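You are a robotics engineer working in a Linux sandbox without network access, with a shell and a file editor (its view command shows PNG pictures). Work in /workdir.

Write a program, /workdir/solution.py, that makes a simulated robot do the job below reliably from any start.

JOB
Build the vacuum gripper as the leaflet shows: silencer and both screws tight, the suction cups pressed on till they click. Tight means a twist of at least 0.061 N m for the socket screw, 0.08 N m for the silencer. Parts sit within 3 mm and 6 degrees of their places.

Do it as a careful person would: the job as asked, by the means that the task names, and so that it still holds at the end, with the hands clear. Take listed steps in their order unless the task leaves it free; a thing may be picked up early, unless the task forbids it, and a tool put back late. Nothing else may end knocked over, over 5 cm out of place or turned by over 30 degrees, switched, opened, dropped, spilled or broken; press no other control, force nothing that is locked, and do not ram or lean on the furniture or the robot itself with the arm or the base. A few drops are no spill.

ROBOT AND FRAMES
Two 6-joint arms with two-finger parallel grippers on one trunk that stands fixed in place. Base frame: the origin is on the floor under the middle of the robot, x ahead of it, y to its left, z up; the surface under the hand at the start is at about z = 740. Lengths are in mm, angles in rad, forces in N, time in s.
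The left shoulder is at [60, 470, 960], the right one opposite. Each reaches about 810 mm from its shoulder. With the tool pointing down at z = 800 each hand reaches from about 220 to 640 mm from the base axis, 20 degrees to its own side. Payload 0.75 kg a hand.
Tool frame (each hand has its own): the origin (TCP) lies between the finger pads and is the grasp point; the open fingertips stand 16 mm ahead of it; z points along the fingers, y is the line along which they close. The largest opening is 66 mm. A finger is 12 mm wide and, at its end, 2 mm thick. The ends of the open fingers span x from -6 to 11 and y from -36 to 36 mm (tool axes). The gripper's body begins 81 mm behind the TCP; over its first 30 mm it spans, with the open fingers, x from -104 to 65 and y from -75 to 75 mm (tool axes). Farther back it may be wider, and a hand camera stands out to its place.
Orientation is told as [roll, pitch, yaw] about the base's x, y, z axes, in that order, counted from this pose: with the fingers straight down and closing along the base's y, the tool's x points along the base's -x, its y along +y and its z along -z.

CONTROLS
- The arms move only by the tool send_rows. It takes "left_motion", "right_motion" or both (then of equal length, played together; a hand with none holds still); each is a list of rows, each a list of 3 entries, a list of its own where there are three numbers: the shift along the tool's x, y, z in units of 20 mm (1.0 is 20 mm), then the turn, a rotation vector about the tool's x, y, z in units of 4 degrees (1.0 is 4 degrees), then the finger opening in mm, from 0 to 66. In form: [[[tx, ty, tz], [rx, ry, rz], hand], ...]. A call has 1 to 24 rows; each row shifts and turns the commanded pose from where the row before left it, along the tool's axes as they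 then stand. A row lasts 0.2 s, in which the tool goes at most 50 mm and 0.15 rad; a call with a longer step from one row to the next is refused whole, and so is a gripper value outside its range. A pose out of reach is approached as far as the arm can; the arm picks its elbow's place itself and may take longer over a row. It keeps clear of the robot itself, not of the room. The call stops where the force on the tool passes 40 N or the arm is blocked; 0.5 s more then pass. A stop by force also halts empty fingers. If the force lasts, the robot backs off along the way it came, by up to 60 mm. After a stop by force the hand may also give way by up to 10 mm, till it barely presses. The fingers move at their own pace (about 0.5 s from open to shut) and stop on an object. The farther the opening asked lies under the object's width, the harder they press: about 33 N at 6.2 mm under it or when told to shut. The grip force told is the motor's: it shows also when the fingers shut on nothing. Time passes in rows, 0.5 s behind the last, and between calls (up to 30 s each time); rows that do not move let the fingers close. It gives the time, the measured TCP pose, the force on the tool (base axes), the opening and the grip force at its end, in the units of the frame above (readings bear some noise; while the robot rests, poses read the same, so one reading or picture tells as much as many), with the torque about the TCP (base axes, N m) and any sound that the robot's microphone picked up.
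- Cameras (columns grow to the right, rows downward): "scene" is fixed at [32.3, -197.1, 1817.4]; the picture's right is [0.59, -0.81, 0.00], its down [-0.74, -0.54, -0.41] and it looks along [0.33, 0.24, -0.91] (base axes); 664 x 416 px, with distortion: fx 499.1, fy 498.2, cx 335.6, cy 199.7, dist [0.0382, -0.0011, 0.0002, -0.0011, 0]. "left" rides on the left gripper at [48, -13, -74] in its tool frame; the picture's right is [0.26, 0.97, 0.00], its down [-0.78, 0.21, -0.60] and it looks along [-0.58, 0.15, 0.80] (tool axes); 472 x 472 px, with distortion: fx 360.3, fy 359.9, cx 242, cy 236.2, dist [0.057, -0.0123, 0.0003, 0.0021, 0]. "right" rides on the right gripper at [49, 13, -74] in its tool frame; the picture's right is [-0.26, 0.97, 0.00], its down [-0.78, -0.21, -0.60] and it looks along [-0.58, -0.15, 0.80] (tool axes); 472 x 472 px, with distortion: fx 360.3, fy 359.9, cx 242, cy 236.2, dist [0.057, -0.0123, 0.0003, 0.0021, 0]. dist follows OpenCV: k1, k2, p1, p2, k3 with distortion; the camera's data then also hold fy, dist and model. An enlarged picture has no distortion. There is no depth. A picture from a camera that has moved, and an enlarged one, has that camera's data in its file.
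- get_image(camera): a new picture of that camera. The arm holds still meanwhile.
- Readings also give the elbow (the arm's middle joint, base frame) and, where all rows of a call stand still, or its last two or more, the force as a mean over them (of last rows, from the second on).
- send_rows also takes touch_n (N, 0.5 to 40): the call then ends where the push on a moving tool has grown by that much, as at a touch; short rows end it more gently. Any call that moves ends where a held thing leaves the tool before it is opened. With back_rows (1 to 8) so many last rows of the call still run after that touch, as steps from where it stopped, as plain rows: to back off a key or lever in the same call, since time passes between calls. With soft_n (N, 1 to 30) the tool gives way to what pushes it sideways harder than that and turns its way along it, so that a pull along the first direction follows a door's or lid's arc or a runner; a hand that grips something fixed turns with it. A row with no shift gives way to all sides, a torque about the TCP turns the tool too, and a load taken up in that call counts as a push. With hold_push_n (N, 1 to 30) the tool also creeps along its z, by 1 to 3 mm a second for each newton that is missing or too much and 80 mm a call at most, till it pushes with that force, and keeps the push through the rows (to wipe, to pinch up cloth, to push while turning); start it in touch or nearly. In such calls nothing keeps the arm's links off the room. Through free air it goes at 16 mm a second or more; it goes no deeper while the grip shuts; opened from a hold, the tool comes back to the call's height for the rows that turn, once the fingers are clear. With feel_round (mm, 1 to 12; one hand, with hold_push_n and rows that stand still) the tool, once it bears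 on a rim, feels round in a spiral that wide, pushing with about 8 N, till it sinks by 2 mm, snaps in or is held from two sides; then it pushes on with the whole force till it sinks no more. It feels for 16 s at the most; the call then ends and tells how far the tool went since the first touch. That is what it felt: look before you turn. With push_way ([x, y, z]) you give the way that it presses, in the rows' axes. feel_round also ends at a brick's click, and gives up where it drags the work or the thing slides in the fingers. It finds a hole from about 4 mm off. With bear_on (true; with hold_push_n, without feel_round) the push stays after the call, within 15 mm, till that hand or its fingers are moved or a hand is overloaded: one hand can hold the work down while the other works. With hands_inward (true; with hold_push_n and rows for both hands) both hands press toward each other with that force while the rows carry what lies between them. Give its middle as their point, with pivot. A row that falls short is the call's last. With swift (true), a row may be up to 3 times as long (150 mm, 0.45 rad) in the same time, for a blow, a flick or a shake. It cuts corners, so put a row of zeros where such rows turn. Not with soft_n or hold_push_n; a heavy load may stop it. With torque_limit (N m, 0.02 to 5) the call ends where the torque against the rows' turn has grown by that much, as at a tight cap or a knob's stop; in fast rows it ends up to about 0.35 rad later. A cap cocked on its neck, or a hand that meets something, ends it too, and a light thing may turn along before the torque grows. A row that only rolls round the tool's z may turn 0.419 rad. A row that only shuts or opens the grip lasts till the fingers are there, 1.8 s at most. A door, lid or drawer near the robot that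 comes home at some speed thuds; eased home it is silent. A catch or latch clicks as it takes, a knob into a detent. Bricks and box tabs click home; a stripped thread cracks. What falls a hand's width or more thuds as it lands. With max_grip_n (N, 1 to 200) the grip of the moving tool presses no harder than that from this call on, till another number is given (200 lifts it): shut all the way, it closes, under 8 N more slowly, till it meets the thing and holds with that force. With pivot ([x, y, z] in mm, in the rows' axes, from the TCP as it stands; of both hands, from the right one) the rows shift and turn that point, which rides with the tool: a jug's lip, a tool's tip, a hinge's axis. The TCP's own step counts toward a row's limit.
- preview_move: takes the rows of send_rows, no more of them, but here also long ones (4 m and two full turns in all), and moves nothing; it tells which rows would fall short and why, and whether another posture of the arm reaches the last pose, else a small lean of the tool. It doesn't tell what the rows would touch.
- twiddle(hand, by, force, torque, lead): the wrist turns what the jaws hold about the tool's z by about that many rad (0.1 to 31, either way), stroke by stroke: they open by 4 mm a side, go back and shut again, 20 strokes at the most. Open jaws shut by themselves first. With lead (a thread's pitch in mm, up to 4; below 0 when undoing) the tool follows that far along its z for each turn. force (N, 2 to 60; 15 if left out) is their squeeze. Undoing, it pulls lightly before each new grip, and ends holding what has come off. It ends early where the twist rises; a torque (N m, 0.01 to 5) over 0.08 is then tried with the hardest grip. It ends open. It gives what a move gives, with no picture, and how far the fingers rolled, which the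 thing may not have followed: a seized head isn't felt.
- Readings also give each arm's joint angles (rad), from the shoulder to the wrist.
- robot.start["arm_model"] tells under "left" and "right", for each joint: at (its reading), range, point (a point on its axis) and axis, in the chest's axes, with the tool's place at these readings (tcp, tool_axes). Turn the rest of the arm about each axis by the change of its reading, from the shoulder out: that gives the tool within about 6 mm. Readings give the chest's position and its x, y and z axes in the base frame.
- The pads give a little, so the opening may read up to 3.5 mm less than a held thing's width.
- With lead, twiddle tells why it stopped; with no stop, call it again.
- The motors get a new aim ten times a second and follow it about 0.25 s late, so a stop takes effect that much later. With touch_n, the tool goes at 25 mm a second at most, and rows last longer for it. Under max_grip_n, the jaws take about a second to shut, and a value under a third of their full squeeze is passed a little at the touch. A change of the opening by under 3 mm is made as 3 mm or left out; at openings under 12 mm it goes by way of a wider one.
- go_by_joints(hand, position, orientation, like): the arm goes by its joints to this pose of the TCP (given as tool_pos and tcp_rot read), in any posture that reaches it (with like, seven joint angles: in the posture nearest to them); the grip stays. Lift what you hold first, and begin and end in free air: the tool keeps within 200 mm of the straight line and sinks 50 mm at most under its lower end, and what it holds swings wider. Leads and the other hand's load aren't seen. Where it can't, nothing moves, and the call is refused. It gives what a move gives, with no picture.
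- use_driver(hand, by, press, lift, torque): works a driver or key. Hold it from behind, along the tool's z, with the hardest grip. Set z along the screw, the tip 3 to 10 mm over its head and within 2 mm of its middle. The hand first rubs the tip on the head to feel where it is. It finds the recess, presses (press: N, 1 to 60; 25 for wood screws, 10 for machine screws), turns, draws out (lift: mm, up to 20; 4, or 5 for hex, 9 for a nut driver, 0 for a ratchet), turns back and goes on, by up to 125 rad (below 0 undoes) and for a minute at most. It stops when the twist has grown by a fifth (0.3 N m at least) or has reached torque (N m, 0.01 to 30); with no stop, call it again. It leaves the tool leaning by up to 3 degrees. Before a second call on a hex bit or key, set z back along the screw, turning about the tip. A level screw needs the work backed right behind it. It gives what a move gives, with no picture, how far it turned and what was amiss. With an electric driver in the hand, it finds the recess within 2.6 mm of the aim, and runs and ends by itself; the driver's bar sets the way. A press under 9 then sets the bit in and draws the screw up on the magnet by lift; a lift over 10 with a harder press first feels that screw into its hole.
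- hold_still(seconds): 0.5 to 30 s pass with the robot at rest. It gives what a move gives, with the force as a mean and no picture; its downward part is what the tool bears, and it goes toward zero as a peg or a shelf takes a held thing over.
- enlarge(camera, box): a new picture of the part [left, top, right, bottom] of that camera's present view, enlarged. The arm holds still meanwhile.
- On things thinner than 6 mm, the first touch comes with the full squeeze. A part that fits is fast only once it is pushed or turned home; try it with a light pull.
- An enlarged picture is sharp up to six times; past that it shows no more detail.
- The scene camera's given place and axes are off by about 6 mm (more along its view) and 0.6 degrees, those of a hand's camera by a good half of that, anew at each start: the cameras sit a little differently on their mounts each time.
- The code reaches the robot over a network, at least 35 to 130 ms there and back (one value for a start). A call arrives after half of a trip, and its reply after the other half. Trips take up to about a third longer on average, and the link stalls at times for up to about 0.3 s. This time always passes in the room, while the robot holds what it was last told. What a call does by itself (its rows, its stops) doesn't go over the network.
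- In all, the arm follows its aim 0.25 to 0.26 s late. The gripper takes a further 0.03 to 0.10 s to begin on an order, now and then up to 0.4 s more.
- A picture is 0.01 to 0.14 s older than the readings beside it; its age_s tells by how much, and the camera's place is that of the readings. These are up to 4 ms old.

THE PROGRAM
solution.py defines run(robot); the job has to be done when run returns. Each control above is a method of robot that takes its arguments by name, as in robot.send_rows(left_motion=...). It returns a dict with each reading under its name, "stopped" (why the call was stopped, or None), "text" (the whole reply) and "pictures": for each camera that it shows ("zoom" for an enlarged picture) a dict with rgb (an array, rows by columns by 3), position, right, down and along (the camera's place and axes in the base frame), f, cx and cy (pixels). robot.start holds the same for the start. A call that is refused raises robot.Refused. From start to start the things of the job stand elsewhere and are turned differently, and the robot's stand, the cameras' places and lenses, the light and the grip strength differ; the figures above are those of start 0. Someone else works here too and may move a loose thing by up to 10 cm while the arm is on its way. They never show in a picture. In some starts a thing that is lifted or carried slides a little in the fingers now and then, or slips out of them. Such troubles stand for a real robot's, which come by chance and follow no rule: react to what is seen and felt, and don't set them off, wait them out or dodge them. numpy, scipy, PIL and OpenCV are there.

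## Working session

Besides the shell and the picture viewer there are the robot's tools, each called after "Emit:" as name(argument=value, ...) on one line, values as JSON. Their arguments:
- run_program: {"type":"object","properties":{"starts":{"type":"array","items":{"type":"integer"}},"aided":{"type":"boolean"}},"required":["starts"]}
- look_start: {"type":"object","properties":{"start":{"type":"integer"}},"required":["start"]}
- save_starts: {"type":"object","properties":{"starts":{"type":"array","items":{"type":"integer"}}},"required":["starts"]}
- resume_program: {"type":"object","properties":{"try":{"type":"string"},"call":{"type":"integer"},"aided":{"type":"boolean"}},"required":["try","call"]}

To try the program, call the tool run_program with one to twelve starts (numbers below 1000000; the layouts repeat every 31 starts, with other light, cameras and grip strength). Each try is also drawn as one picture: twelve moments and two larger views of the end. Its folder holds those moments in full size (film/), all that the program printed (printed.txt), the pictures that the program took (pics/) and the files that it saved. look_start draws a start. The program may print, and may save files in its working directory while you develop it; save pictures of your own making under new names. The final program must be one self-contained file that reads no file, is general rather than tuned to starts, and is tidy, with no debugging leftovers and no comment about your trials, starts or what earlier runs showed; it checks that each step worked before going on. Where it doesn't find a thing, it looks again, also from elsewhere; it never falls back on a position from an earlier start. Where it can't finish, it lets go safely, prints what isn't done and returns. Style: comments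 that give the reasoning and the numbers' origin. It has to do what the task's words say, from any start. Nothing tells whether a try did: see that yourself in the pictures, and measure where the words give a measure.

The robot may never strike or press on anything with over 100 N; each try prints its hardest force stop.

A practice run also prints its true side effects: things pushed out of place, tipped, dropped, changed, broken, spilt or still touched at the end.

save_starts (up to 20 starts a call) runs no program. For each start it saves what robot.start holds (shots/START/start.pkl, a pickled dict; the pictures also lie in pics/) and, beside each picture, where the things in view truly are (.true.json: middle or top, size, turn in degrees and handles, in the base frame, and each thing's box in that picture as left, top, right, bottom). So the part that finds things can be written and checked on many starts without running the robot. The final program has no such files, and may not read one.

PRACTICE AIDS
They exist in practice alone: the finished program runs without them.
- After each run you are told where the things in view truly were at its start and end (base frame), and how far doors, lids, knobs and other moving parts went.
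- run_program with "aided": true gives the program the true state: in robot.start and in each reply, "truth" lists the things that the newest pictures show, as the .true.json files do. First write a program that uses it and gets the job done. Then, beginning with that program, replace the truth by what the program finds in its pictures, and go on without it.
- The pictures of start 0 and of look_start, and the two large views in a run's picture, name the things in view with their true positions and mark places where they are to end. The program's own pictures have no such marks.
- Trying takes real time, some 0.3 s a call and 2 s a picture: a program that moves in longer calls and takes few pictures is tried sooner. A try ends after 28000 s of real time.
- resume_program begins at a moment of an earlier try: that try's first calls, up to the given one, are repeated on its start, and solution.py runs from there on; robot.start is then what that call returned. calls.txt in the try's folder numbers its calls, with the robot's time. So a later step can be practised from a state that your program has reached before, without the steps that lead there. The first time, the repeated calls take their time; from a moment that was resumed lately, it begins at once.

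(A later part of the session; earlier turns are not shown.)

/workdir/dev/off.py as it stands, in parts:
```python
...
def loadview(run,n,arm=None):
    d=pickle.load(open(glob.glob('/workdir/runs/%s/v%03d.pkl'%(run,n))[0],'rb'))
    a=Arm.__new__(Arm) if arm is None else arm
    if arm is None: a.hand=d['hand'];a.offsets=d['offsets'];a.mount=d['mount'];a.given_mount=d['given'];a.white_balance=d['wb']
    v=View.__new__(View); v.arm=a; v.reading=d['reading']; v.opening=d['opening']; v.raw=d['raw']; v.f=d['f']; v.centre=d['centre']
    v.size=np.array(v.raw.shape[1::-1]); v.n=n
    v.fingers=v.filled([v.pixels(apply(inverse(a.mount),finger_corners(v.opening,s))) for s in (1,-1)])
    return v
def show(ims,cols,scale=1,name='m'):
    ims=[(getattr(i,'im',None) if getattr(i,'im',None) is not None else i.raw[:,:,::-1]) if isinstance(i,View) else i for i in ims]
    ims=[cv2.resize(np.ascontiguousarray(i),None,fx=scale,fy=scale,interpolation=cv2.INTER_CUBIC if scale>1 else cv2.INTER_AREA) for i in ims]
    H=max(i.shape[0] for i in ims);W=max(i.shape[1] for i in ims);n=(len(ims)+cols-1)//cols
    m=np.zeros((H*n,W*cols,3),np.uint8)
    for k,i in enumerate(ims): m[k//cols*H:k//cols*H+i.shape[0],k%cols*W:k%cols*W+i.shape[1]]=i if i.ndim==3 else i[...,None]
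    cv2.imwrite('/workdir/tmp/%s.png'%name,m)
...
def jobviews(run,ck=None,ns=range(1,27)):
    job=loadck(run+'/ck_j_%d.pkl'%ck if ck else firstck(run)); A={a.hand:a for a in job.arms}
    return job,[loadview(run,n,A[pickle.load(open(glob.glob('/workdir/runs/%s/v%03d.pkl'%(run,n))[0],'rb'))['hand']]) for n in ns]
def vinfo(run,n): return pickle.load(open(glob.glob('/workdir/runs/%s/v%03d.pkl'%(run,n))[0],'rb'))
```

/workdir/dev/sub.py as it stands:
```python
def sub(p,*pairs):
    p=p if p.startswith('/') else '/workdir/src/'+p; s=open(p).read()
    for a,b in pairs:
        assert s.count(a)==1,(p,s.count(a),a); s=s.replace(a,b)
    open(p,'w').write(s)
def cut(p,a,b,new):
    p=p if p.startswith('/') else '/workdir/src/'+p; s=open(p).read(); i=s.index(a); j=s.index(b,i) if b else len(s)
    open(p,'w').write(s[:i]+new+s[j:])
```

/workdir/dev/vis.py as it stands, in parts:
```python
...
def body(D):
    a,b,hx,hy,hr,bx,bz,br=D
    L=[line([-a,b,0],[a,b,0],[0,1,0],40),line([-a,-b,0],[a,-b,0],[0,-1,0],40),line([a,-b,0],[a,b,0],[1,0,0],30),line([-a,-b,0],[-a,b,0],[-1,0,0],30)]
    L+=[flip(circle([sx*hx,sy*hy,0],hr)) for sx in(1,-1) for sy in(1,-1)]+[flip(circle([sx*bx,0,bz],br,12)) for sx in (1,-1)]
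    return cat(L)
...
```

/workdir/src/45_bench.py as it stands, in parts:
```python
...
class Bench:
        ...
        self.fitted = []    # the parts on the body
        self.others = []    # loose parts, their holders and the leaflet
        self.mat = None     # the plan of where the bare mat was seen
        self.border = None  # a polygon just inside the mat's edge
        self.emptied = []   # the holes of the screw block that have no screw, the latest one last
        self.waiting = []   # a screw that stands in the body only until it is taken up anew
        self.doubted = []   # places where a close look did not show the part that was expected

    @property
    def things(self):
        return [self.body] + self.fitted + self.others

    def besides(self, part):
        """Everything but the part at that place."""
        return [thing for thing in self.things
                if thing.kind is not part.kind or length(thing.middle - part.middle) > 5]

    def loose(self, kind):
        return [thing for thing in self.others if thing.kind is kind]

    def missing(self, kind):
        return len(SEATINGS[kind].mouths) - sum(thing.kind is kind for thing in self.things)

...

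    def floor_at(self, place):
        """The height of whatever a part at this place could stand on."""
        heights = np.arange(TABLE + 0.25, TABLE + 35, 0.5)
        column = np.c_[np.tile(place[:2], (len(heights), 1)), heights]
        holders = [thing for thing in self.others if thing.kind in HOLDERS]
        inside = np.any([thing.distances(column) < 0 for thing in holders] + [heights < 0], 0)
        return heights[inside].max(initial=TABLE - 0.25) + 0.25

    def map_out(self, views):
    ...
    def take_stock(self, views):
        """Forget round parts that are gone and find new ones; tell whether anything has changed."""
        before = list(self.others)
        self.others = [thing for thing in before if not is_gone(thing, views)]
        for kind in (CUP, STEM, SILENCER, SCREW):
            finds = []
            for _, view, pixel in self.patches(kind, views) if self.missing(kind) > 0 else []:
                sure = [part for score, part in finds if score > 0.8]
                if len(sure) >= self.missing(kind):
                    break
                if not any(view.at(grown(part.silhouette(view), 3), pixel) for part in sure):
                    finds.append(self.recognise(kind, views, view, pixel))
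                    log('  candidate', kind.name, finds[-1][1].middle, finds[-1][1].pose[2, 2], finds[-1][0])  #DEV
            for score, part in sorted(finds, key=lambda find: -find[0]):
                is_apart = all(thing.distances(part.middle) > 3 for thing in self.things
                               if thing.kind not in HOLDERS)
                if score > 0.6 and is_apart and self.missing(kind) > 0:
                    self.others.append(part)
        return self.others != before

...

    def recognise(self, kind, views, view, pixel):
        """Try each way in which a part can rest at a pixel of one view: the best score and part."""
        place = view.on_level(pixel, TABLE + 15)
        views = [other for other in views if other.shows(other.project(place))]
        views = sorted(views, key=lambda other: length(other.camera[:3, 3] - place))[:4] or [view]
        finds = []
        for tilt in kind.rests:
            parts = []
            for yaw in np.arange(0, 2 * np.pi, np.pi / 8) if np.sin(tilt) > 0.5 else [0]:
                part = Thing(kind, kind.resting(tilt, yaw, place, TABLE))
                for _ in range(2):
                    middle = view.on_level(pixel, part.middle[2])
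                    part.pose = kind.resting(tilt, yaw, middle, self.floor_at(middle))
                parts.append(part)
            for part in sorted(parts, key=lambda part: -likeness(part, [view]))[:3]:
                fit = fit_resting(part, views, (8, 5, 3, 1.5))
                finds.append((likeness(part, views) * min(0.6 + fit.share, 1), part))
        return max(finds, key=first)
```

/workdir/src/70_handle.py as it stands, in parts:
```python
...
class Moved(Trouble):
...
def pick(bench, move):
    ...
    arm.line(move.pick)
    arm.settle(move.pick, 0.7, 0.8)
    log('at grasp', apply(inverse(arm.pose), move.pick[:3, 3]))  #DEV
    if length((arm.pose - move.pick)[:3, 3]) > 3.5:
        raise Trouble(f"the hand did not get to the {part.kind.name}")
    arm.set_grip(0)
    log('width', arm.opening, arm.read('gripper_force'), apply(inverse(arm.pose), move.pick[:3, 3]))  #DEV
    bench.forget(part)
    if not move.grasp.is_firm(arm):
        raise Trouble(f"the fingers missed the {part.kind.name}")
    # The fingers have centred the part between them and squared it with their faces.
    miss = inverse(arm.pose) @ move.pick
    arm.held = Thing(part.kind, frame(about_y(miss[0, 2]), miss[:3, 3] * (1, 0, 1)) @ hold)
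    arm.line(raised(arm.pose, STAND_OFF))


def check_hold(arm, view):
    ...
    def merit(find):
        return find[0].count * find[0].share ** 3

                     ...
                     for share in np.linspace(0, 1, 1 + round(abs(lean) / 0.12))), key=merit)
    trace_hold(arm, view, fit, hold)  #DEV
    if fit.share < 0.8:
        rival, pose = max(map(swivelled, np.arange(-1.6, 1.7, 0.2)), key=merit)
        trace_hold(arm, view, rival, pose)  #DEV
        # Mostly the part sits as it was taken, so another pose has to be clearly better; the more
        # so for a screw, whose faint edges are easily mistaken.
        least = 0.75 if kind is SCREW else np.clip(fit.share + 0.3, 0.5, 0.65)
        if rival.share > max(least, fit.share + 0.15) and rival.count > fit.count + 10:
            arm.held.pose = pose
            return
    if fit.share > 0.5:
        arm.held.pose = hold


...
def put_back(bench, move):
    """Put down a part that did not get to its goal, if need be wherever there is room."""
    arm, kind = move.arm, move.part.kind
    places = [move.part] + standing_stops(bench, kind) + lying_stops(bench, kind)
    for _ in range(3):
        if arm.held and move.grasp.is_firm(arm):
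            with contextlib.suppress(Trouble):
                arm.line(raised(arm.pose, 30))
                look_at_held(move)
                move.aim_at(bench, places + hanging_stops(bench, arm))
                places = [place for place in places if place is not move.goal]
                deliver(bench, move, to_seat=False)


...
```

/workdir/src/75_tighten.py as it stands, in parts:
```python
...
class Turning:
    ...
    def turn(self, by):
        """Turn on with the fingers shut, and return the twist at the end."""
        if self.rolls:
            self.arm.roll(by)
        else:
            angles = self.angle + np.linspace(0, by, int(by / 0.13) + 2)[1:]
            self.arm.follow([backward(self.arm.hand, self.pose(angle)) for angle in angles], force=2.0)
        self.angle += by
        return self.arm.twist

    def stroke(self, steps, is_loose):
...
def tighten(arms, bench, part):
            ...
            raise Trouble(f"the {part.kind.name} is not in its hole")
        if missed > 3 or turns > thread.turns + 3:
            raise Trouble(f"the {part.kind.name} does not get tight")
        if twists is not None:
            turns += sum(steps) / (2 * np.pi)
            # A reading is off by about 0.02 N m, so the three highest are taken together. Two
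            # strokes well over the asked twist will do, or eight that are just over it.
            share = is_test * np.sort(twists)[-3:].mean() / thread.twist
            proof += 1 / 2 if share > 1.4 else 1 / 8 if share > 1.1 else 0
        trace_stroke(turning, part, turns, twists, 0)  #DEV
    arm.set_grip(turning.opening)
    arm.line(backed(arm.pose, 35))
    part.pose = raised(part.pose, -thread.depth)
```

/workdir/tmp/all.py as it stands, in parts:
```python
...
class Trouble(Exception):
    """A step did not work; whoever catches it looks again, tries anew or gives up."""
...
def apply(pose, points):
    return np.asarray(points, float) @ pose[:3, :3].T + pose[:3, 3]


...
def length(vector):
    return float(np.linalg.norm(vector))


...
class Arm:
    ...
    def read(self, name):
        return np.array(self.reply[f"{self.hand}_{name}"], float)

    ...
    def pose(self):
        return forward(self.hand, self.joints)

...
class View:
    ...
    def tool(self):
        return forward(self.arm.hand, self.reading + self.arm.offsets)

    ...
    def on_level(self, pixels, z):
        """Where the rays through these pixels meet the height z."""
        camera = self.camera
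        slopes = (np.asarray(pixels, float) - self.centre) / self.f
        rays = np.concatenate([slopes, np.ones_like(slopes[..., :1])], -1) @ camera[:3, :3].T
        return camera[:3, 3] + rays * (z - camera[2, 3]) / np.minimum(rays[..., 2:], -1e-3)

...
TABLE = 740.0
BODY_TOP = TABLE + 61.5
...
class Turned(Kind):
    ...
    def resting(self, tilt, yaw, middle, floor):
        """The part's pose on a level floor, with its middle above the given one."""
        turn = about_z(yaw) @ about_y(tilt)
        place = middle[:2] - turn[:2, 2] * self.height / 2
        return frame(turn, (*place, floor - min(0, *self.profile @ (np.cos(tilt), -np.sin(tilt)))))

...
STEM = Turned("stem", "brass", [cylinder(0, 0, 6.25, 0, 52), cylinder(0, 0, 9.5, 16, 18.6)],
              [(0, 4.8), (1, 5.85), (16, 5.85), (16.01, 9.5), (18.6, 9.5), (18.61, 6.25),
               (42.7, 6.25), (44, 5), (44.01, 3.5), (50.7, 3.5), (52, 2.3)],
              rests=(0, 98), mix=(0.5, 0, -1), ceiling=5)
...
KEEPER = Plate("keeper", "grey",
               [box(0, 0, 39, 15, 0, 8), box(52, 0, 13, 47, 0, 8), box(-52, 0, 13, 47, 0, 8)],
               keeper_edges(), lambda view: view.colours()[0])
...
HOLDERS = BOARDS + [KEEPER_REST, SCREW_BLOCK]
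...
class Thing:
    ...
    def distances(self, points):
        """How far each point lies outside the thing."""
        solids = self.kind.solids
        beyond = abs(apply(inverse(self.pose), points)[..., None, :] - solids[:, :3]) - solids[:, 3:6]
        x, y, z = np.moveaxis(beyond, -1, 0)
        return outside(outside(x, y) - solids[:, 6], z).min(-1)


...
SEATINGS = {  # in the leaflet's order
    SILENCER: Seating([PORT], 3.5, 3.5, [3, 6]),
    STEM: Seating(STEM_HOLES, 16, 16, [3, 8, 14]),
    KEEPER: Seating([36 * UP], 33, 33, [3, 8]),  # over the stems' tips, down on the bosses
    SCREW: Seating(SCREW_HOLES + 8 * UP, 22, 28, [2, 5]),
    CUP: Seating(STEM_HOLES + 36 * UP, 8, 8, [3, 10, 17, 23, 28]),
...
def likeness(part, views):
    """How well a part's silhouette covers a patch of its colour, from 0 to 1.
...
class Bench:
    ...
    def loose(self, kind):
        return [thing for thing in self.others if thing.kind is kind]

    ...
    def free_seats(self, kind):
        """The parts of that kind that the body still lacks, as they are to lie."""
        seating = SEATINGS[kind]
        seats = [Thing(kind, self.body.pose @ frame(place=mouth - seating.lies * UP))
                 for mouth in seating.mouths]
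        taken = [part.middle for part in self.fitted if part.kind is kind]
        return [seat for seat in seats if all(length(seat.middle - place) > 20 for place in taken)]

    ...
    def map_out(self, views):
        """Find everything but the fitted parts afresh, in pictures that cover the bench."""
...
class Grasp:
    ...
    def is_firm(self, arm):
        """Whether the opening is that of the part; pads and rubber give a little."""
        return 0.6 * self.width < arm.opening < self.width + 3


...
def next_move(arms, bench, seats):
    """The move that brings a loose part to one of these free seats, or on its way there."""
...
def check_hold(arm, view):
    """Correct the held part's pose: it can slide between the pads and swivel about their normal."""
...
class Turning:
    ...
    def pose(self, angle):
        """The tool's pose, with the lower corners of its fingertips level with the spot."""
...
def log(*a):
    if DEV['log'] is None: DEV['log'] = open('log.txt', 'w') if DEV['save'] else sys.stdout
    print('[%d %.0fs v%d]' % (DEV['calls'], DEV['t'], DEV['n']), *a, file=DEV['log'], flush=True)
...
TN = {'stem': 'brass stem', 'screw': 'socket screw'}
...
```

```bash
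cd /workdir; for s in 24 30; do echo == $s; n=$(grep -n "TROUBLE" runs/029_start$s/log.txt | grep -v moved | head -1 | cut -d: -f1); sed -n "$((n-14)),$((n))p" runs/029_start$s/log.txt | cut -c1-230; done; grep MOVE runs/029_start30/log.txt | cut -c1-200
```

```text
== 24
[173 264s v37] MOVE stem right [528. -54. 766.] -> [584. -94. 812.]  w 12.5 cost 8.6 pick 48/577 [-0.9  1.2 -1.4] put 48/546 [-1.   0.9 -1.6]
[177 281s v39] sight [-1.41  0.51 -0.05] [ 0.22  0.3  -0.79 -0.  ] 82 0.96 0.94 [524. -58. 766.] t0 y-162.0
[178 283s v39] at grasp [-0.58  0.51 -0.01]
[179 284s v39] width 10.9 29.1 [-1.67  1.37 -1.22]
[182 289s v40] hold [-0.7  0.7  1.9] 4deg 22 0.69 [580.7 -95.7 846.9] [ 579. -100.  837.] t1 y-158.0
[182 289s v40] hold [-7.8  0.1  7.6] -1deg 33 0.79 [582.5 -95.5 837.9] [ 579. -100.  837.] t1 y-158.0
[183 289s v41] body [-1.29  0.79  0.23] 38 1.00
[190 298s v41] hover [-0.66  0.14  3.67]
[191 300s v41]   sink 3 [0.73 0.02 2.9 ] [ 1.6  2.9 10.5] 5.3
[192 301s v41]   sink 8 [ 0.62 -0.15  2.38] [ 1.3  2.  13.1] 5.3
[197 306s v41] hover [-0.47  0.32  2.79]
[198 307s v41]   sink 3 [0.97 0.26 2.85] [-5.  -1.2  7.9] 5.6
[199 309s v41]   sink 8 [0.96 0.18 2.75] [-2.9  0.8 12.3] 5.6
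[200 312s v41] PUT BACK the stem has slipped out of the fingers
[200 312s v41] TROUBLE the stem has slipped out of the fingers
== 30
[376 615s v62]   sink 2 [0.73 0.86 1.26] [-0.9 -2.4  7.2] 6.7
[379 619s v62] checkpoint j
[379 619s v62] MOVE screw left [431. 141. 744.] -> [549. 174. 804.]  w 8.5 cost 10.1 pick 55/480 [-1.1  1.2  2.3] put 32/534 [-0.6  1.1 -1.5]
[383 634s v64]   candidate screw [485.7   78.87 743.48] 0.052335956242943966 0.2637013502779984
[383 634s v64]   candidate screw [553.13 120.9  743.54] 0.052335956242943966 0.5786848072562358
[383 634s v64]   candidate screw [691.64 379.91 743.52] 0.052335956242943966 0.6887173528109782
[383 634s v64] TROUBLE something has been moved
[383 634s v64] checkpoint j
[383 634s v64] MOVE screw right [ 597. -130.  763.] -> [430. 140. 744.] RELAY w 8.5 cost 24.3 pick 40/549 [-0.8  0.9 -1.7] put 47/575 [-0.9  0.6  1.2]
[388 652s v66] sight [-1.07 -0.26 -0.03] [ 1.38  0.03 -5.38  0.  ] 18 0.55 1.00 [ 593. -130.  763.] t0 y-93.0
[391 656s v66] at grasp [-0.35 -0.08  0.25]
[392 657s v66] width 6.9 32.0 [-0.22  0.83  0.48]
[393 658s v66]   > send_ro r 7  [581.4, -132.6, 819.9] F [-0.9, -0.9, -0.1] Tz 0.01 w 0.0 25.0 {'stopped': 'stopped in row 5 (right hand): the held thing left the tool; the commanded pose is now the measured one', 'stopped in row 
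[393 658s v66] PUT BACK stopped in row 5 (right hand): the held thing left the tool; the commanded pose is now the measured one
[393 658s v66] TROUBLE stopped in row 5 (right hand): the held thing left the tool; the commanded pose is now the measured one
[57 79s v26] MOVE silencer right [616.   6. 760.] -> [549.  38. 808.]  w 19 cost 4.3 pick 48/583 [ 0.2  0.4 -0.2] put 48/569 [-0.7  0.6  1. ]
[240 396s v34] MOVE stem left [480. 106. 766.] -> [583.  98. 812.]  w 12.5 cost 1.3 pick 24/497 [-0.5  0.7  1.1] put 24/563 [-0.   0.9  0. ]
[260 437s v39] MOVE stem left [624. 535. 765.] -> [515.  98. 812.]  w 12.5 cost 0.6 pick 16/516 [ 0.1  0.8 -0.4] put 16/537 [-0.   0.9  0.1]
[286 475s v44] MOVE stem left [519. 232. 766.] -> [583. 202. 812.]  w 12.5 cost 2.4 pick 24/485 [ 0.5  0.9 -1.6] put 24/509 [-0.1  0.7  0.1]
[308 507s v49] MOVE stem left [601. 488. 766.] -> [515. 202. 812.]  w 12.5 cost 0.4 pick 0/545 [-0.   1.1 -0. ] put 0/535 [-0.   1.2 -0.1]
[330 537s v54] MOVE keeper left [596. 372. 756.] -> [549. 150. 808.]  w 30 cost 2.9 pick 16/546 [0.3 1.2 1.4] put 16/557 [0.3 1.1 2. ]
[356 572s v59] MOVE screw right [599. -97. 763.] -> [430. 140. 744.] RELAY w 8.5 cost 24.2 pick 40/551 [-0.8  0.7 -1.8] put 47/575 [-0.9  0.6  1.2]
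[379 619s v62] MOVE screw left [431. 141. 744.] -> [549. 174. 804.]  w 8.5 cost 10.1 pick 55/480 [-1.1  1.2  2.3] put 32/534 [-0.6  1.1 -1.5]
[383 634s v64] MOVE screw right [ 597. -130.  763.] -> [430. 140. 744.] RELAY w 8.5 cost 24.3 pick 40/549 [-0.8  0.9 -1.7] put 47/575 [-0.9  0.6  1.2]
[451 738s v92] MOVE screw right [ 597. -130.  763.] -> [430. 140. 744.] RELAY w 8.5 cost 25.1 pick 32/582 [-0.6  1.1 -1.7] put 55/562 [-1.3  0.6  1.6]
[471 794s v95] MOVE screw left [431. 141. 744.] -> [549. 174. 804.]  w 8.5 cost 10.1 pick 55/480 [-1.1  1.2  2.3] put 32/534 [-0.6  1.1 -1.5]
```

```bash
cd /workdir; cat > tmp/t20.py <<'EOF'
import pickle,glob,re,sys,numpy as np,os
for d in sorted(glob.glob('/workdir/runs/02[89]_start*')):
    L=open(d+'/log.txt').read().splitlines()
    segs=[];cur=None
    for l in L:
        m=re.match(r'\[\d+ \d+s v(\d+)\] tighten (\w+) lean ([\d.]+)',l)
        if m: cur=dict(v=int(m[1]),lean=float(m[3]),tw=[],y=[],c=None,w=[]); segs.append(cur)
        m=re.search(r'stroke ([\d.]+) \[([^\]]*)\] idle \S+ w (\S+) \[([^\]]*)\] (?:\[([^\]]*)\] t\d+ y(\S+))?',l)
        if m and cur is not None:
            tw=np.array(m[2].split(),float); cur['w'].append(float(m[3]))
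            if len(tw)>1:
                cur['tw'].append(tw)
                if m[5]: cur['c']=np.array(m[5].split(),float); cur['y'].append(float(m[6]))
    for s in segs:
        if not s['w'] or s['w'][0]>10 or s['c'] is None: continue
        y0=None
        for n in range(s['v']+1,s['v']-8,-1):
            T=pickle.load(open(d+'/v%03d.pkl'%n,'rb'))['truth'] or []
            t=[t for t in T if t['name']=='socket screw' and np.hypot(*(np.array(t['centre'])[:2]-s['c'][:2]))<5 and 802<t['centre'][2]<806]
            if t: y0=t[0]['yaw']; break
        tw=np.array(s['tw'])
        print(os.path.basename(d),'lean %.2f'%s['lean'],'n',len(tw),'mean %.3f top3 %.3f'%(tw[-3:].mean(),np.sort(tw[-3:])[:,-3:].mean()),'z',s['c'][2],'over', None if y0 is None else [int((y0-y+180)%360-180) for y in (s['y'] if len(s['y'])<9 else s['y'][:4]+s['y'][-3:])])
EOF
python3 tmp/t20.py
```

```text
028_start1 lean 0.00 n 5 mean 0.028 top3 0.066 z 799.0 over [58, 24, 25, 26, 27]
028_start1 lean 0.00 n 4 mean 0.027 top3 0.059 z 799.0 over [52, 115, 130, 132]
028_start10 lean 0.00 n 3 mean 0.019 top3 0.048 z 799.0 over [46, 25, 26]
028_start10 lean 0.00 n 3 mean 0.033 top3 0.082 z 799.0 over [51, 80, 81]
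028_start11 lean 0.00 n 4 mean 0.039 top3 0.076 z 799.0 over [50, 21, 22, 23]
028_start11 lean 0.00 n 3 mean 0.029 top3 0.056 z 799.0 over [55, 35, 36]
028_start14 lean 0.06 n 3 mean 0.047 top3 0.078 z 799.0 over [59, 29, 29]
028_start14 lean 0.00 n 3 mean 0.046 top3 0.074 z 799.0 over [48, 23, 24]
028_start21 lean 0.06 n 3 mean 0.039 top3 0.084 z 799.0 over [47, 26, 28]
028_start21 lean 0.00 n 4 mean 0.021 top3 0.062 z 799.0 over [48, 22, 23, 24]
028_start27 lean 0.06 n 3 mean 0.029 top3 0.073 z 799.0 over [41, 24, 25]
028_start27 lean 0.02 n 3 mean 0.041 top3 0.087 z 799.0 over [46, 29, 30]
028_start28 lean 0.34 n 3 mean 0.029 top3 0.058 z 799.0 over [53, 23, 25]
028_start28 lean 0.06 n 3 mean 0.028 top3 0.072 z 799.0 over [42, 24, 28]
028_start4 lean 0.54 n 5 mean 0.037 top3 0.070 z 799.0 over [61, 25, 26, 27, 31]
028_start4 lean 0.34 n 4 mean 0.034 top3 0.071 z 799.0 over [59, 23, 26, 28]
028_start7 lean 0.00 n 3 mean 0.049 top3 0.077 z 799.0 over [63, 24, 25]
028_start7 lean 0.00 n 4 mean 0.023 top3 0.054 z 799.0 over [53, 66, 69, 71]
028_start9 lean 0.32 n 3 mean 0.039 top3 0.080 z 799.0 over [48, 29, 31]
028_start9 lean 0.30 n 3 mean 0.040 top3 0.082 z 799.0 over [42, 28, 31]
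029_start12 lean 0.28 n 3 mean 0.049 top3 0.088 z 799.0 over [19, 27, 29]
029_start12 lean 0.28 n 2 mean 0.056 top3 0.088 z 799.0 over [22, 24]
029_start13 lean 0.30 n 6 mean 0.049 top3 0.079 z 799.0 over [22, 25, 27, 29, 30, 32]
029_start13 lean 0.26 n 7 mean 0.044 top3 0.074 z 799.0 over [18, 20, 21, 22, 23, 24, 25]
029_start15 lean 0.52 n 21 mean 0.029 top3 0.058 z 799.0 over [21, 22, 23, 25, 36, 36, 37]
029_start15 lean 0.52 n 5 mean 0.033 top3 0.063 z 799.0 over None
029_start17 lean 0.06 n 2 mean 0.080 top3 0.117 z 799.0 over [14, 30]
029_start17 lean 0.06 n 3 mean 0.065 top3 0.112 z 799.0 over [2, 27, 28]
029_start19 lean 0.06 n 2 mean 0.076 top3 0.105 z 799.0 over [37, 40]
029_start19 lean 0.00 n 2 mean 0.071 top3 0.115 z 799.0 over [20, 22]
029_start2 lean 0.00 n 3 mean 0.064 top3 0.094 z 799.0 over [16, 19, 21]
029_start2 lean 0.00 n 2 mean 0.084 top3 0.132 z 799.0 over [26, 27]
029_start22 lean 0.06 n 2 mean 0.091 top3 0.135 z 799.0 over [26, 28]
029_start22 lean 0.00 n 2 mean 0.087 top3 0.135 z 799.0 over [21, 30]
029_start28 lean 0.32 n 4 mean 0.061 top3 0.090 z 799.0 over [16, 25, 27, 29]
029_start28 lean 0.06 n 2 mean 0.088 top3 0.123 z 799.0 over [21, 23]
029_start4 lean 0.50 n 6 mean 0.046 top3 0.082 z 799.0 over [24, 26, 28, 30, 32, 33]
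029_start4 lean 0.34 n 3 mean 0.040 top3 0.072 z 799.0 over [13, 24, 26]
029_start5 lean 0.00 n 2 mean 0.074 top3 0.108 z 799.0 over [18, 19]
029_start5 lean 0.00 n 2 mean 0.063 top3 0.095 z 799.0 over [15, 25]
```

```bash
cd /workdir; cat >> tmp/t20.py <<'EOF'
        if '029' in d and y0 is not None:
            o=(y0-s['y'][0]+180)%360-180
            for k,t in enumerate(tw[0][::-1]): P.append((s['lean']>.07,o-5.73*k,t))
            print('      ',tw[0],tw[1])
P=np.array(P)
for l in (0,1):
    for a in range(-36,30,6):
        q=P[(P[:,0]==l)&(P[:,1]>=a)&(P[:,1]<a+6)]
        if len(q): print(l,a,len(q),'%.1f %.3f +- %.3f'%(q[:,1].mean(),q[:,2].mean(),q[:,2].std()))
EOF
sed -i '1a P=[]' tmp/t20.py; python3 tmp/t20.py | grep -v ^028 | cut -c1-150 | tail -42
```

```text
029_start2 lean 0.00 n 3 mean 0.064 top3 0.094 z 799.0 over [16, 19, 21]
       [0.08 0.06 0.03 0.06 0.06 0.01 0.07 0.1  0.11] [0.07 0.08 0.07 0.07 0.03 0.03 0.03 0.04 0.09]
029_start2 lean 0.00 n 2 mean 0.084 top3 0.132 z 799.0 over [26, 27]
       [ 0.02 -0.03  0.01  0.06  0.12  0.12  0.15  0.17  0.13] [0.06 0.04 0.07 0.07 0.11 0.12 0.09 0.1  0.11]
029_start22 lean 0.06 n 2 mean 0.091 top3 0.135 z 799.0 over [26, 28]
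       [0.02 0.01 0.09 0.1  0.11 0.17 0.12 0.11 0.03] [0.02 0.06 0.04 0.1  0.12 0.13 0.16 0.12 0.12]
029_start22 lean 0.00 n 2 mean 0.087 top3 0.135 z 799.0 over [21, 30]
       [0.09 0.03 0.04 0.04 0.07 0.13 0.09 0.14 0.13] [0.15 0.14 0.12 0.1  0.07 0.04 0.04 0.04 0.11]
029_start28 lean 0.32 n 4 mean 0.061 top3 0.090 z 799.0 over [16, 25, 27, 29]
       [-0.04  0.02 -0.03  0.01  0.04  0.07  0.03  0.01 -0.  ] [0.03 0.06 0.05 0.09 0.11 0.08 0.11 0.08 0.02]
029_start28 lean 0.06 n 2 mean 0.088 top3 0.123 z 799.0 over [21, 23]
       [0.06 0.12 0.09 0.11 0.1  0.13 0.07 0.07 0.06] [0.04 0.07 0.08 0.12 0.11 0.15 0.08 0.09 0.03]
029_start4 lean 0.50 n 6 mean 0.046 top3 0.082 z 799.0 over [24, 26, 28, 30, 32, 33]
       [ 0.07  0.1   0.06  0.06  0.01  0.04 -0.02  0.    0.02] [0.1  0.03 0.04 0.07 0.05 0.01 0.   0.03 0.02]
029_start4 lean 0.34 n 3 mean 0.040 top3 0.072 z 799.0 over [13, 24, 26]
       [ 0.01 -0.03  0.01  0.01  0.02  0.04  0.02  0.05  0.04] [ 0.05  0.08  0.09  0.09  0.08  0.06  0.05  0.01 -0.  ]
029_start5 lean 0.00 n 2 mean 0.074 top3 0.108 z 799.0 over [18, 19]
       [0.06 0.07 0.06 0.06 0.06 0.13 0.11 0.1  0.11] [0.03 0.05 0.05 0.03 0.05 0.06 0.09 0.09 0.12]
029_start5 lean 0.00 n 2 mean 0.063 top3 0.095 z 799.0 over [15, 25]
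       [0.04 0.04 0.01 0.06 0.05 0.07 0.08 0.08 0.09] [0.07 0.08 0.02 0.04 0.05 0.04 0.08 0.1  0.14]
0 -36 3 -31.7 0.023 +- 0.031
0 -30 9 -26.1 0.061 +- 0.026
0 -24 10 -19.9 0.050 +- 0.035
0 -18 10 -14.2 0.053 +- 0.041
0 -12 11 -8.5 0.058 +- 0.028
0 -6 11 -2.8 0.057 +- 0.034
0 0 11 3.0 0.093 +- 0.030
0 6 10 8.8 0.092 +- 0.038
0 12 10 14.5 0.096 +- 0.037
0 18 7 20.1 0.106 +- 0.036
0 24 3 25.8 0.090 +- 0.043
1 -36 1 -32.8 0.010 +- 0.000
1 -30 6 -26.8 0.027 +- 0.048
1 -24 10 -20.8 0.038 +- 0.032
1 -18 8 -14.3 0.037 +- 0.035
1 -12 8 -8.6 0.039 +- 0.020
1 -6 8 -2.8 0.039 +- 0.022
1 0 8 2.9 0.025 +- 0.022
1 6 8 8.6 0.030 +- 0.016
1 12 8 14.4 0.044 +- 0.042
1 18 6 20.0 0.048 +- 0.041
1 24 1 24.0 0.020 +- 0.000
```

```bash
cd /workdir
cat > tmp/t21.py <<'EOF'
exec(open('/workdir/dev/off.py').read())
show([loadview('029_start24',n) for n in (38,40,41)]+[loadview('029_start30',n) for n in (64,97,98)],3,0.9)
EOF
python3 tmp/t21.py; n=$(grep -n "MOVE screw left" runs/029_start30/log.txt | tail -1 | cut -d: -f1); sed -n "$((n)),$((n+32))p" runs/029_start30/log.txt | cut -c1-200
```

```text
[471 794s v95] MOVE screw left [431. 141. 744.] -> [549. 174. 804.]  w 8.5 cost 10.1 pick 55/480 [-1.1  1.2  2.3] put 32/534 [-0.6  1.1 -1.5]
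[475 805s v97] sight [-0.55  0.15 -0.09] [ 3.93  2.84 -1.35 -0.  ] 25 0.42 1.00 [429. 143. 743.] t86 y-71.0
[478 809s v97] at grasp [ 0.07 -0.47  0.2 ]
[479 810s v97] width 7.1 32.0 [ 0.25 -0.4  -0.06]
[483 820s v98] hold [-1.  -0.  -0.4] -0deg 7 1.00 [547.2 171.4 852.8] [544. 173. 853.] t2 y51.0
[484 820s v99] body [-2.01 -2.07 -0.36] 54 1.00
[488 825s v99] hover [-0.11 -0.33  4.22]
[489 827s v99]   sink 2 [ 0.84  0.4  -2.62] [ 1.7 -1.   1. ] 7.0
[490 828s v99]   sink 2 [ 0.32  0.9  -5.43] [ 1.3 -1.1  1.5] 7.0
[491 829s v99]   sink 2 [  0.57   0.51 -12.25] [ 1.1 -1.4  2. ] 7.0
[492 830s v99]   sink 2 [  0.52   0.31 -19.67] [ 1.9 -2.6  2.1] 7.0
[493 832s v99]   sink 2 [  0.5    0.31 -22.77] [ 2.4 -1.4  1. ] 7.0
[496 836s v99] checkpoint j
[496 836s v99] TROUBLE there is no way to bring a screw to its place
[497 838s v99] checkpoint j
[552 912s v125] leaflet 0.3495443
[552 912s v125] peg board 0.80505276
[552 912s v125] stem board 0.69932544
[552 912s v125] silencer block 0.7352456
[552 912s v125] screw block 0.8685553
[552 912s v125]   candidate suction cup [436.3  248.63 755.21] 0.052335956242943966 0.48295526677052864
[552 912s v125]   candidate suction cup [455.59 -34.5  755.26] 0.052335956242943966 0.2574082431038204
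[552 912s v125]   candidate suction cup [644.68  65.29 753.66] 1.0 0.9682102697880991
[552 912s v125]   candidate suction cup [424.09 247.89 753.46] 1.0 0.9686158304378268
[552 912s v125]   candidate suction cup [ 430.17 -160.44  761.85] 1.0 0.9677829283496103
[552 912s v125]   candidate suction cup [437.08 -35.81 753.7 ] 1.0 0.9677028961931484
[552 912s v125]   candidate screw [495.9   75.68 743.45] 0.052335956242943966 0.4826414587688688
[552 912s v125]   candidate screw [495.    80.79 743.25] 0.052335956242943966 0.6238080620241583
[552 912s v125]   candidate screw [505.23 153.32 743.66] 0.052335956242943966 0.41593588835001355
[552 912s v125]   candidate screw [505.1  148.36 743.58] 0.052335956242943966 0.45329349224683885
[552 912s v125]   candidate screw [494.13  85.88 743.29] 0.052335956242943966 0.39191841102085206
[552 912s v125]   candidate screw [505.25 142.6  743.65] 0.052335956242943966 0.44675771913737633
[552 912s v125]   candidate screw [497.24  69.45 743.54] 0.052335956242943966 0.29550317336527265
```

View /workdir/tmp/m.png

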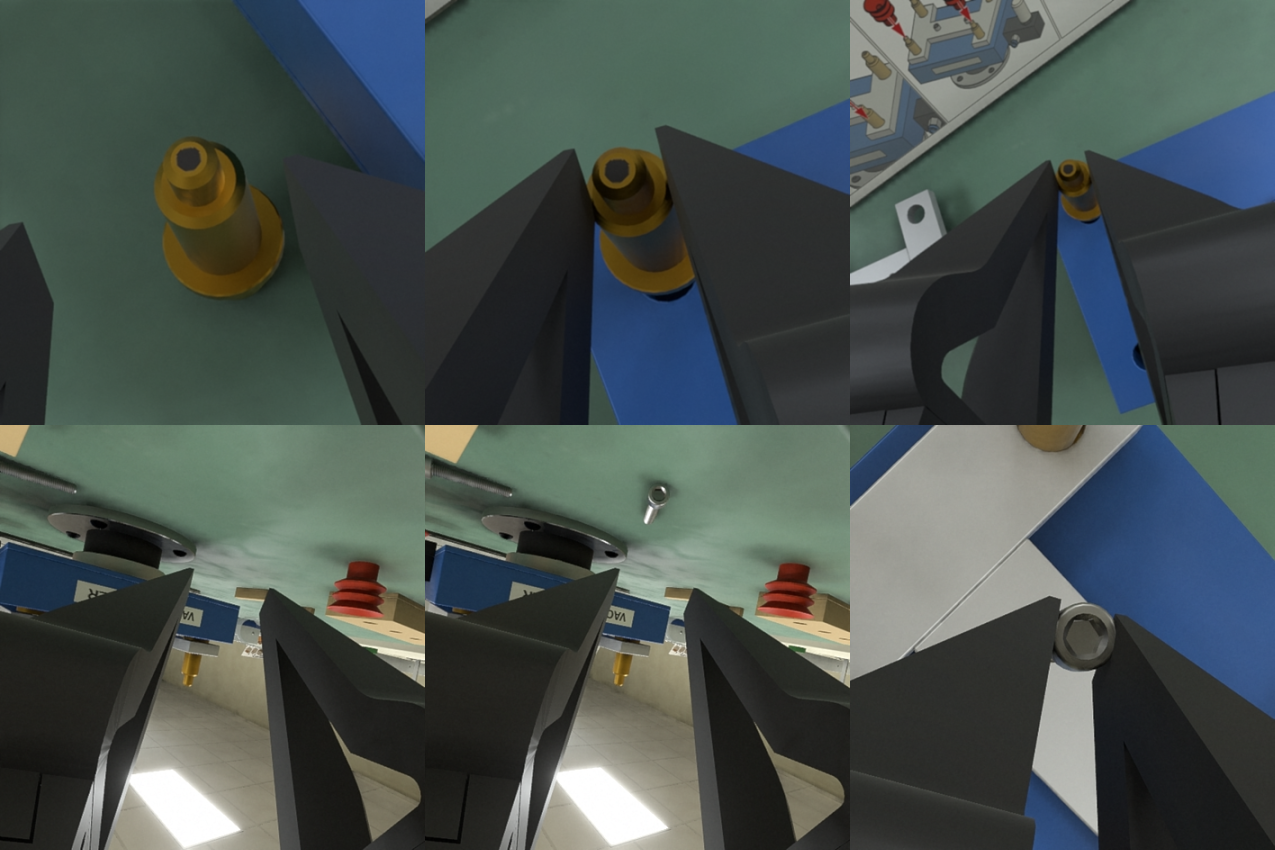

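```bash
cd /workdir; cat > dev/thold2.py <<'EOF'
# replays check_hold on logged views and compares with the truth: thold2.py runs...
exec(open('/workdir/dev/off.py').read())
import re
K={k.name:k for k in SEATINGS}; trace_fit=lambda *a:None
R={}
def trace_hold(arm,view,fit,hold): R['r']+=[(fit.count,fit.share,Thing(arm.held.kind,view.tool@hold))]
for run in sys.argv[1:]:
  for d in sorted(glob.glob('/workdir/runs/'+run)):
    run=os.path.basename(d); rows=[]
    for n in sorted({int(m[1]) for l in open(d+'/log.txt') if (m:=re.match(r'\[\d+ \d+s v(\d+)\] hold',l))}):
        v=loadview(run,n); a=v.arm; I=vinfo(run,n); name,pose=I['held']
        a.reply={a.hand+'_grip_width':v.opening}; a.held=Thing(K[name],pose); m0=apply(v.tool,a.held.middle); R['r']=[]
        T=[np.array(t['centre']) for t in I['truth'] if t['name']==TN.get(name,name)]
        if not T: continue
        t=min(T,key=lambda t:length(t-m0)); check_hold(a,v)
        if length(t-m0)<45: rows.append((n,name,a.hand,m0-t,apply(v.tool,a.held.middle)-t,R['r'],t,v))
    for n,name,h,e0,e1,r,t,v in rows:
        off=np.median([x[3] for x in rows if x[2]==h],0)
        if length(e0-off)>3.5 or length(e1-off)>3.5 or (len(r)>1 and name!='screw' and '-v' in sys.argv):
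            print(run[1:3],run[9:],n,name[:5],'w%.1f'%v.opening,'before',(e0-off).round(0),'after',(e1-off).round(0),' | '.join('%d %.2f L%.2f e%.0f'%(c,s,likeness(p,[v]),length(p.middle-t-off)) for c,s,p in r))
EOF
export OMP_NUM_THREADS=1; python3 dev/thold2.py -v '028*' > tmp/a.txt 2>&1 & python3 dev/thold2.py -v '029*' > tmp/b.txt 2>&1; wait; cat tmp/a.txt tmp/b.txt
```

```text
28 1 53 stem w11.1 before [ 1. -0. -0.] after [1. 0. 0.] 28 0.72 L0.73 e1 | 30 0.86 L0.73 e1
28 11 29 silen w17.5 before [ 1. -0. -1.] after [ 1. -0. -1.] 38 0.76 L0.93 e1 | 47 0.77 L0.94 e5
28 14 58 keepe w25.5 before [ 0. -1. -0.] after [ 1. -1.  0.] 57 0.67 L0.32 e1 | 61 0.71 L0.32 e2
28 21 29 silen w17.5 before [ 2. -1.  0.] after [ 1. -0.  0.] 22 0.52 L0.93 e1 | 20 0.30 L0.44 e11
28 27 29 silen w17.5 before [-1. -1. -1.] after [-2. -1. -1.] 43 0.62 L0.96 e2 | 45 0.64 L0.93 e4
28 27 48 stem w11.0 before [3. 0. 0.] after [ 4.  1. -2.] 107 1.00 L0.93 e5
28 27 82 stem w11.0 before [ 0.  1. 13.] after [ 0.  1. -2.] 11 0.13 L0.55 e12 | 82 0.86 L0.85 e2
28 27 93 keepe w25.3 before [  0.  -6. -19.] after [  0.  -6. -19.] 2 0.02 L0.25 e21 | 37 0.36 L0.49 e18
28 28 138 sucti w23.4 before [ 0. -1. -1.] after [ 0. -2.  1.] 71 0.72 L0.92 e2 | 73 0.75 L0.92 e2
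28 4 39 stem w11.0 before [ 0. -1.  0.] after [ 1. -1.  0.] 69 0.61 L0.88 e1 | 69 0.59 L0.89 e1
28 4 44 stem w11.0 before [1. 1. 0.] after [ 1.  1. -0.] 70 0.74 L0.89 e1 | 75 0.78 L0.89 e2
28 4 59 keepe w25.2 before [-0.  1. -0.] after [-0.  1. -0.] 70 0.70 L0.55 e1 | 70 0.70 L0.55 e1
28 4 93 sucti w25.7 before [-0.  0. -0.] after [-0.  0.  0.] 56 0.78 L0.93 e1 | 59 0.84 L0.93 e1
28 7 43 stem w10.9 before [-1.  0.  0.] after [-1.  1.  0.] 32 0.76 L0.78 e1 | 37 0.90 L0.78 e3
28 7 48 stem w11.0 before [ 0. -1.  2.] after [-0.  0.  1.] 31 0.74 L0.84 e1 | 35 0.81 L0.84 e1
28 9 29 silen w17.3 before [ 0. -1.  0.] after [-0. -1.  0.] 54 0.60 L0.67 e1 | 44 0.56 L0.68 e17
29 17 29 silen w17.7 before [1. 4. 1.] after [-1.  2.  0.] 62 0.97 L0.97 e2
29 17 93 sucti w23.2 before [-1. -0. -2.] after [-1. -1.  0.] 53 0.75 L0.90 e1 | 53 0.77 L0.90 e1
29 19 29 sucti w25.2 before [-0. -2.  0.] after [-1. -0. -2.] 64 0.65 L0.92 e3 | 67 0.71 L0.92 e3
29 19 137 sucti w23.1 before [ 2. -1. -2.] after [1. 0. 0.] 73 0.75 L0.88 e1 | 73 0.75 L0.88 e1
29 2 50 stem w10.8 before [ 0.  0. -2.] after [-0. -0. -1.] 23 0.72 L0.63 e1 | 21 0.84 L0.69 e6
29 2 99 sucti w24.4 before [-1.  2.  4.] after [ 1.  1. -0.] 42 0.41 L0.67 e5 | 94 0.78 L0.86 e1
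29 24 40 stem w10.9 before [-4.  0. 12.] after [-5.  0. 10.] 22 0.69 L0.74 e11 | 33 0.79 L0.77 e3
29 28 33 silen w17.6 before [-2. -0.  1.] after [-2. -0.  0.] 21 0.57 L0.91 e2 | 27 0.46 L0.70 e6
29 30 29 silen w17.5 before [ 1.  1. -1.] after [ 1.  1. -1.] 26 0.39 L0.62 e1 | 25 0.31 L0.66 e22
29 30 37 stem w10.9 before [ 1. -1. -1.] after [ 0. -0. -1.] 47 0.77 L0.73 e1 | 51 0.81 L0.74 e2
29 4 61 keepe w25.2 before [-1.  1. -0.] after [-0.  1. -0.] 75 0.75 L0.50 e1 | 76 0.76 L0.51 e1
```

```bash
cd /workdir
cat > tmp/e1.py <<'EOF'
exec(open('/workdir/dev/sub.py').read())
sub('70_handle.py',
("""        if rival.share > max(least, fit.share + 0.15) and rival.count > fit.count + 10:
""","""        if rival.share > least and rival.count > fit.count + 8 and merit([rival]) > 2 * merit([fit]):
"""),
("""    if not move.grasp.is_firm(arm):
        raise Trouble(f"the {move.part.kind.name} has slipped out of the fingers")
""","""    if arm.is_empty:
        raise Trouble(f"the {move.part.kind.name} has slipped out of the fingers")
"""),
("        if arm.held and move.grasp.is_firm(arm):\n","        if arm.held and not arm.is_empty:\n"))
sub('20_arm.py',
("""    @property
    def twist(self):
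""","""    @property
    def is_empty(self):
        return self.opening < 2.5  # the thinnest thing, a screw's shank, reads about 3.5

    @property
    def twist(self):
"""))
sub('75_tighten.py',
("""        return self.arm.twist
""","""        return self.arm.twist / np.cos(self.lean)
"""),
("""1 / 8 if share > 1.1 else 0""","""1 / 8 if share > 1 else 0"""))
sub('45_bench.py',
("""        \"\"\"The height of whatever a part at this place could stand on.\"\"\"
        heights = np.arange(TABLE + 0.25, TABLE + 35, 0.5)
        column = np.c_[np.tile(place[:2], (len(heights), 1)), heights]
        holders = [thing for thing in self.others if thing.kind in HOLDERS]
        inside = np.any([thing.distances(column) < 0 for thing in holders] + [heights < 0], 0)
        return heights[inside].max(initial=TABLE - 0.25) + 0.25
""","""        \"\"\"The height of whatever a part at this place could stand on, from some level up.\"\"\"
        heights = np.arange(level + 0.25, level + 32, 0.5)
        column = np.c_[np.tile(place[:2], (len(heights), 1)), heights]
        holders = [thing for thing in self.things if thing.kind in HOLDERS + [KEEPER]]
        inside = np.any([thing.distances(column) < 0 for thing in holders] + [heights < 0], 0)
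        return heights[inside].max(initial=level - 0.25) + 0.25
"""),
("def floor_at(self, place):","def floor_at(self, place, level):"),
("""                    finds.append(self.recognise(kind, views, view, pixel))
""","""                    over_body = self.body.distances(view.on_level(pixel, BODY_TOP + 10)) < 13
                    finds.append(max((self.recognise(kind, views, view, pixel, level)
                                      for level in (TABLE, BODY_TOP)[:1 + over_body]), key=first))
"""),
("""    def recognise(self, kind, views, view, pixel):
        \"\"\"Try each way in which a part can rest at a pixel of one view: the best score and part.\"\"\"
        place = view.on_level(pixel, TABLE + 15)
""","""    def recognise(self, kind, views, view, pixel, level):
        \"\"\"Try each way in which a part can rest at a pixel of one view: the best score and part.\"\"\"
        place = view.on_level(pixel, level + 15)
"""),
("kind.resting(tilt, yaw, place, TABLE))\n                for _","kind.resting(tilt, yaw, place, level))\n                for _"),
("self.floor_at(middle))","self.floor_at(middle, level))"))
EOF
python3 tmp/e1.py; grep -n "floor_at" src/*.py; cat dev/tmap.py; grep "checkpoint\|candidate stem" runs/029_start24/log.txt | sed -n 1,40p | cut -c1-120
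```

```text
src/45_bench.py:140:    def floor_at(self, place, level):
src/45_bench.py:250:                    part.pose = kind.resting(tilt, yaw, middle, self.floor_at(middle, level))
exec(open('/workdir/dev/off.py').read())
NM={'stem':'brass stem','screw':'socket screw'}
for run in sys.argv[1:]:
    c,T,ns,V=loadrun(run); views=[V[n] for n in ns]
    L=[]; log=lambda *a:L.append(a)
    t0=time.time(); b=Bench(c.body); b.map_out(views); print(run,'%.1fs'%(time.time()-t0),' '.join('%s:%.2f'%(a[1][:3] if len(a)>2 else '',a[-1]) for a in L),{k.name:b.missing(k) for k in PARTS if b.missing(k)})
    E=[]
    for t in b.others:
        u=sorted([u for u in T if u['name']==NM.get(t.kind.name,t.kind.name)],key=lambda u:length(u['centre']-t.middle))
        if u:
            u=u[0]; y=np.radians(u['yaw']); e=t.middle-u['centre']
            if t.kind is LEAFLET: y+=np.pi/2; e=(t.pose[:3,3]-u['centre']+96*about_z(y)[:,0])*[1,1,0]
            elif abs(np.degrees(np.arccos(t.pose[2,2]))-u['tilt'])>5: e[2]=99
            E.append((t.kind.name,e))
    m=np.median([e for _,e in E],0); print('   ',m,*[(n,e-m) for n,e in E if length(e-m)>4])
    pickle.dump((c.body,[(t.kind.name,t.pose) for t in b.others],b.mat,b.border),open('/workdir/tmp/bench_%s.pkl'%run.split('start')[1],'wb'))
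[57 81s v26]   candidate stem [ 420.54 -126.49  766.17] 1.0 0.9013571962189644
[57 81s v26]   candidate stem [528.43 -53.89 766.11] 1.0 0.8756860975020284
[57 81s v26]   candidate stem [579.12 -54.72 765.91] 1.0 0.8693697202321811
[57 81s v26]   candidate stem [579.53 233.41 766.06] 1.0 0.8012710417309242
[57 81s v26] checkpoint j
[79 139s v29] checkpoint j
[101 177s v34] checkpoint j
[173 264s v37] checkpoint j
[202 315s v41] checkpoint j
[257 392s v67]   candidate stem [572.7  -38.31 748.52] -0.13917310096006535 0.1432057360242528
[257 392s v67]   candidate stem [ 431.74 -101.95  748.52] -0.13917310096006535 0.18097804088861857
[257 392s v67]   candidate stem [ 420.64 -127.44  766.08] 1.0 0.8749196457470466
[257 392s v67]   candidate stem [580.08 233.29 765.99] 1.0 0.8203233938791448
[257 392s v67]   candidate stem [585.26 -75.71 748.53] -0.13917310096006535 0.24208661536918655
[257 392s v67]   candidate stem [392.27  78.73 765.92] 1.0 0.8765361778244994
[257 392s v67]   candidate stem [627.79 -81.69 748.55] -0.13917310096006535 0.060759903155535505
[257 392s v67]   candidate stem [ 577.95 -143.52  766.  ] 1.0 0.0
[257 392s v67]   candidate stem [ 577.16 -134.13  765.99] 1.0 0.0
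[257 392s v67]   candidate stem [574.09 -46.61 748.5 ] -0.13917310096006535 0.07274230116516694
[257 392s v67]   candidate stem [587.9  -81.41 766.  ] 1.0 0.256949519695606
[257 392s v67]   candidate stem [581.46 -77.34 766.05] 1.0 0.11724304573659641
[257 392s v67]   candidate stem [ 589.71 -116.24  766.  ] 1.0 0.0
[257 392s v67]   candidate stem [ 580.06 -115.94  766.  ] 1.0 0.0
[257 392s v67]   candidate stem [605.   -30.46 766.  ] 1.0 0.015936424511295056
[257 392s v67]   candidate stem [ 558.97 -165.85  766.03] 1.0 0.0
[257 392s v67]   candidate stem [ 625.23 -115.79  766.  ] 1.0 0.0
[257 392s v67]   candidate stem [ 583.72 -124.63  765.99] 1.0 0.0
[257 392s v67]   candidate stem [607.52 -48.37 748.52] -0.13917310096006535 0.0625118741271865
[285 461s v72] checkpoint j
[309 503s v77] checkpoint j
[330 532s v82] checkpoint j
[385 606s v108]   candidate stem [575.39 -33.48 748.52] -0.13917310096006535 0.14192793930958159
[385 606s v108]   candidate stem [589.12 -74.99 748.53] -0.13917310096006535 0.28652073224875624
[385 606s v108]   candidate stem [583.43 -69.92 765.99] 1.0 0.13139762030309707
[385 606s v108]   candidate stem [584.29 -73.45 748.51] -0.13917310096006535 0.27533437209993483
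[385 606s v108]   candidate stem [624.16 -85.17 766.03] 1.0 0.016331116392623343
[385 606s v108]   candidate stem [ 599.72 -169.29  748.5 ] -0.13917310096006535 0.09863377653806256
[385 606s v108]   candidate stem [ 597.02 -146.39  748.54] -0.13917310096006535 0.1637427955575333
[385 606s v108]   candidate stem [593.03 -43.68 748.51] -0.13917310096006535 0.09610216316854836
[385 606s v108]   candidate stem [ 614.13 -112.07  748.52] -0.13917310096006535 0.1290687586158827
```

```bash
cd /workdir; cat > tmp/t22.py <<'EOF'
exec(open('/workdir/dev/off.py').read())
trace_fit=lambda *a:None
for ck,ns in ((330,range(83,109)),(202,range(42,68))):
    job,V=jobviews('029_start24',ck,ns)
    _l=log
    log=lambda *a: _l(*a) if 'stem' in a or a[0]=='MOVE' else 0
    t0=time.time(); job.bench.map_out(V); print(time.time()-t0)
    print([(t.middle,t.pose[:3,2]) for t in job.bench.loose(STEM)])
    try: next_move(job.arms,job.bench,job.bench.free_seats(STEM))
    except Trouble as e: print(e)
    log=_l
EOF
OMP_NUM_THREADS=1 python3 tmp/t22.py
```

```text
Traceback (most recent call last):
  File "/workdir/tmp/t22.py", line 7, in <module>
    t0=time.time(); job.bench.map_out(V); print(time.time()-t0)
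                    ~~~~~~~~~~~~~~~~~^^^
  File "/workdir/tmp/all.py", line 1138, in map_out
    self.take_stock(views)
    ~~~~~~~~~~~~~~~^^^^^^^
  File "/workdir/tmp/all.py", line 1173, in take_stock
    log('  candidate', kind.name, finds[-1][1].middle, finds[-1][1].pose[2, 2], finds[-1][0])  #DEV
    ~~~^^^^^^^^^^^^^^^^^^^^^^^^^^^^^^^^^^^^^^^^^^^^^^^^^^^^^^^^^^^^^^^^^^^^^^^^^^^^^^^^^^^^^^
  File "/workdir/tmp/t22.py", line 6, in <lambda>
    log=lambda *a: _l(*a) if 'stem' in a or a[0]=='MOVE' else 0
                             ^^^^^^^^^^^
ValueError: The truth value of an array with more than one element is ambiguous. Use a.any() or a.all()
```

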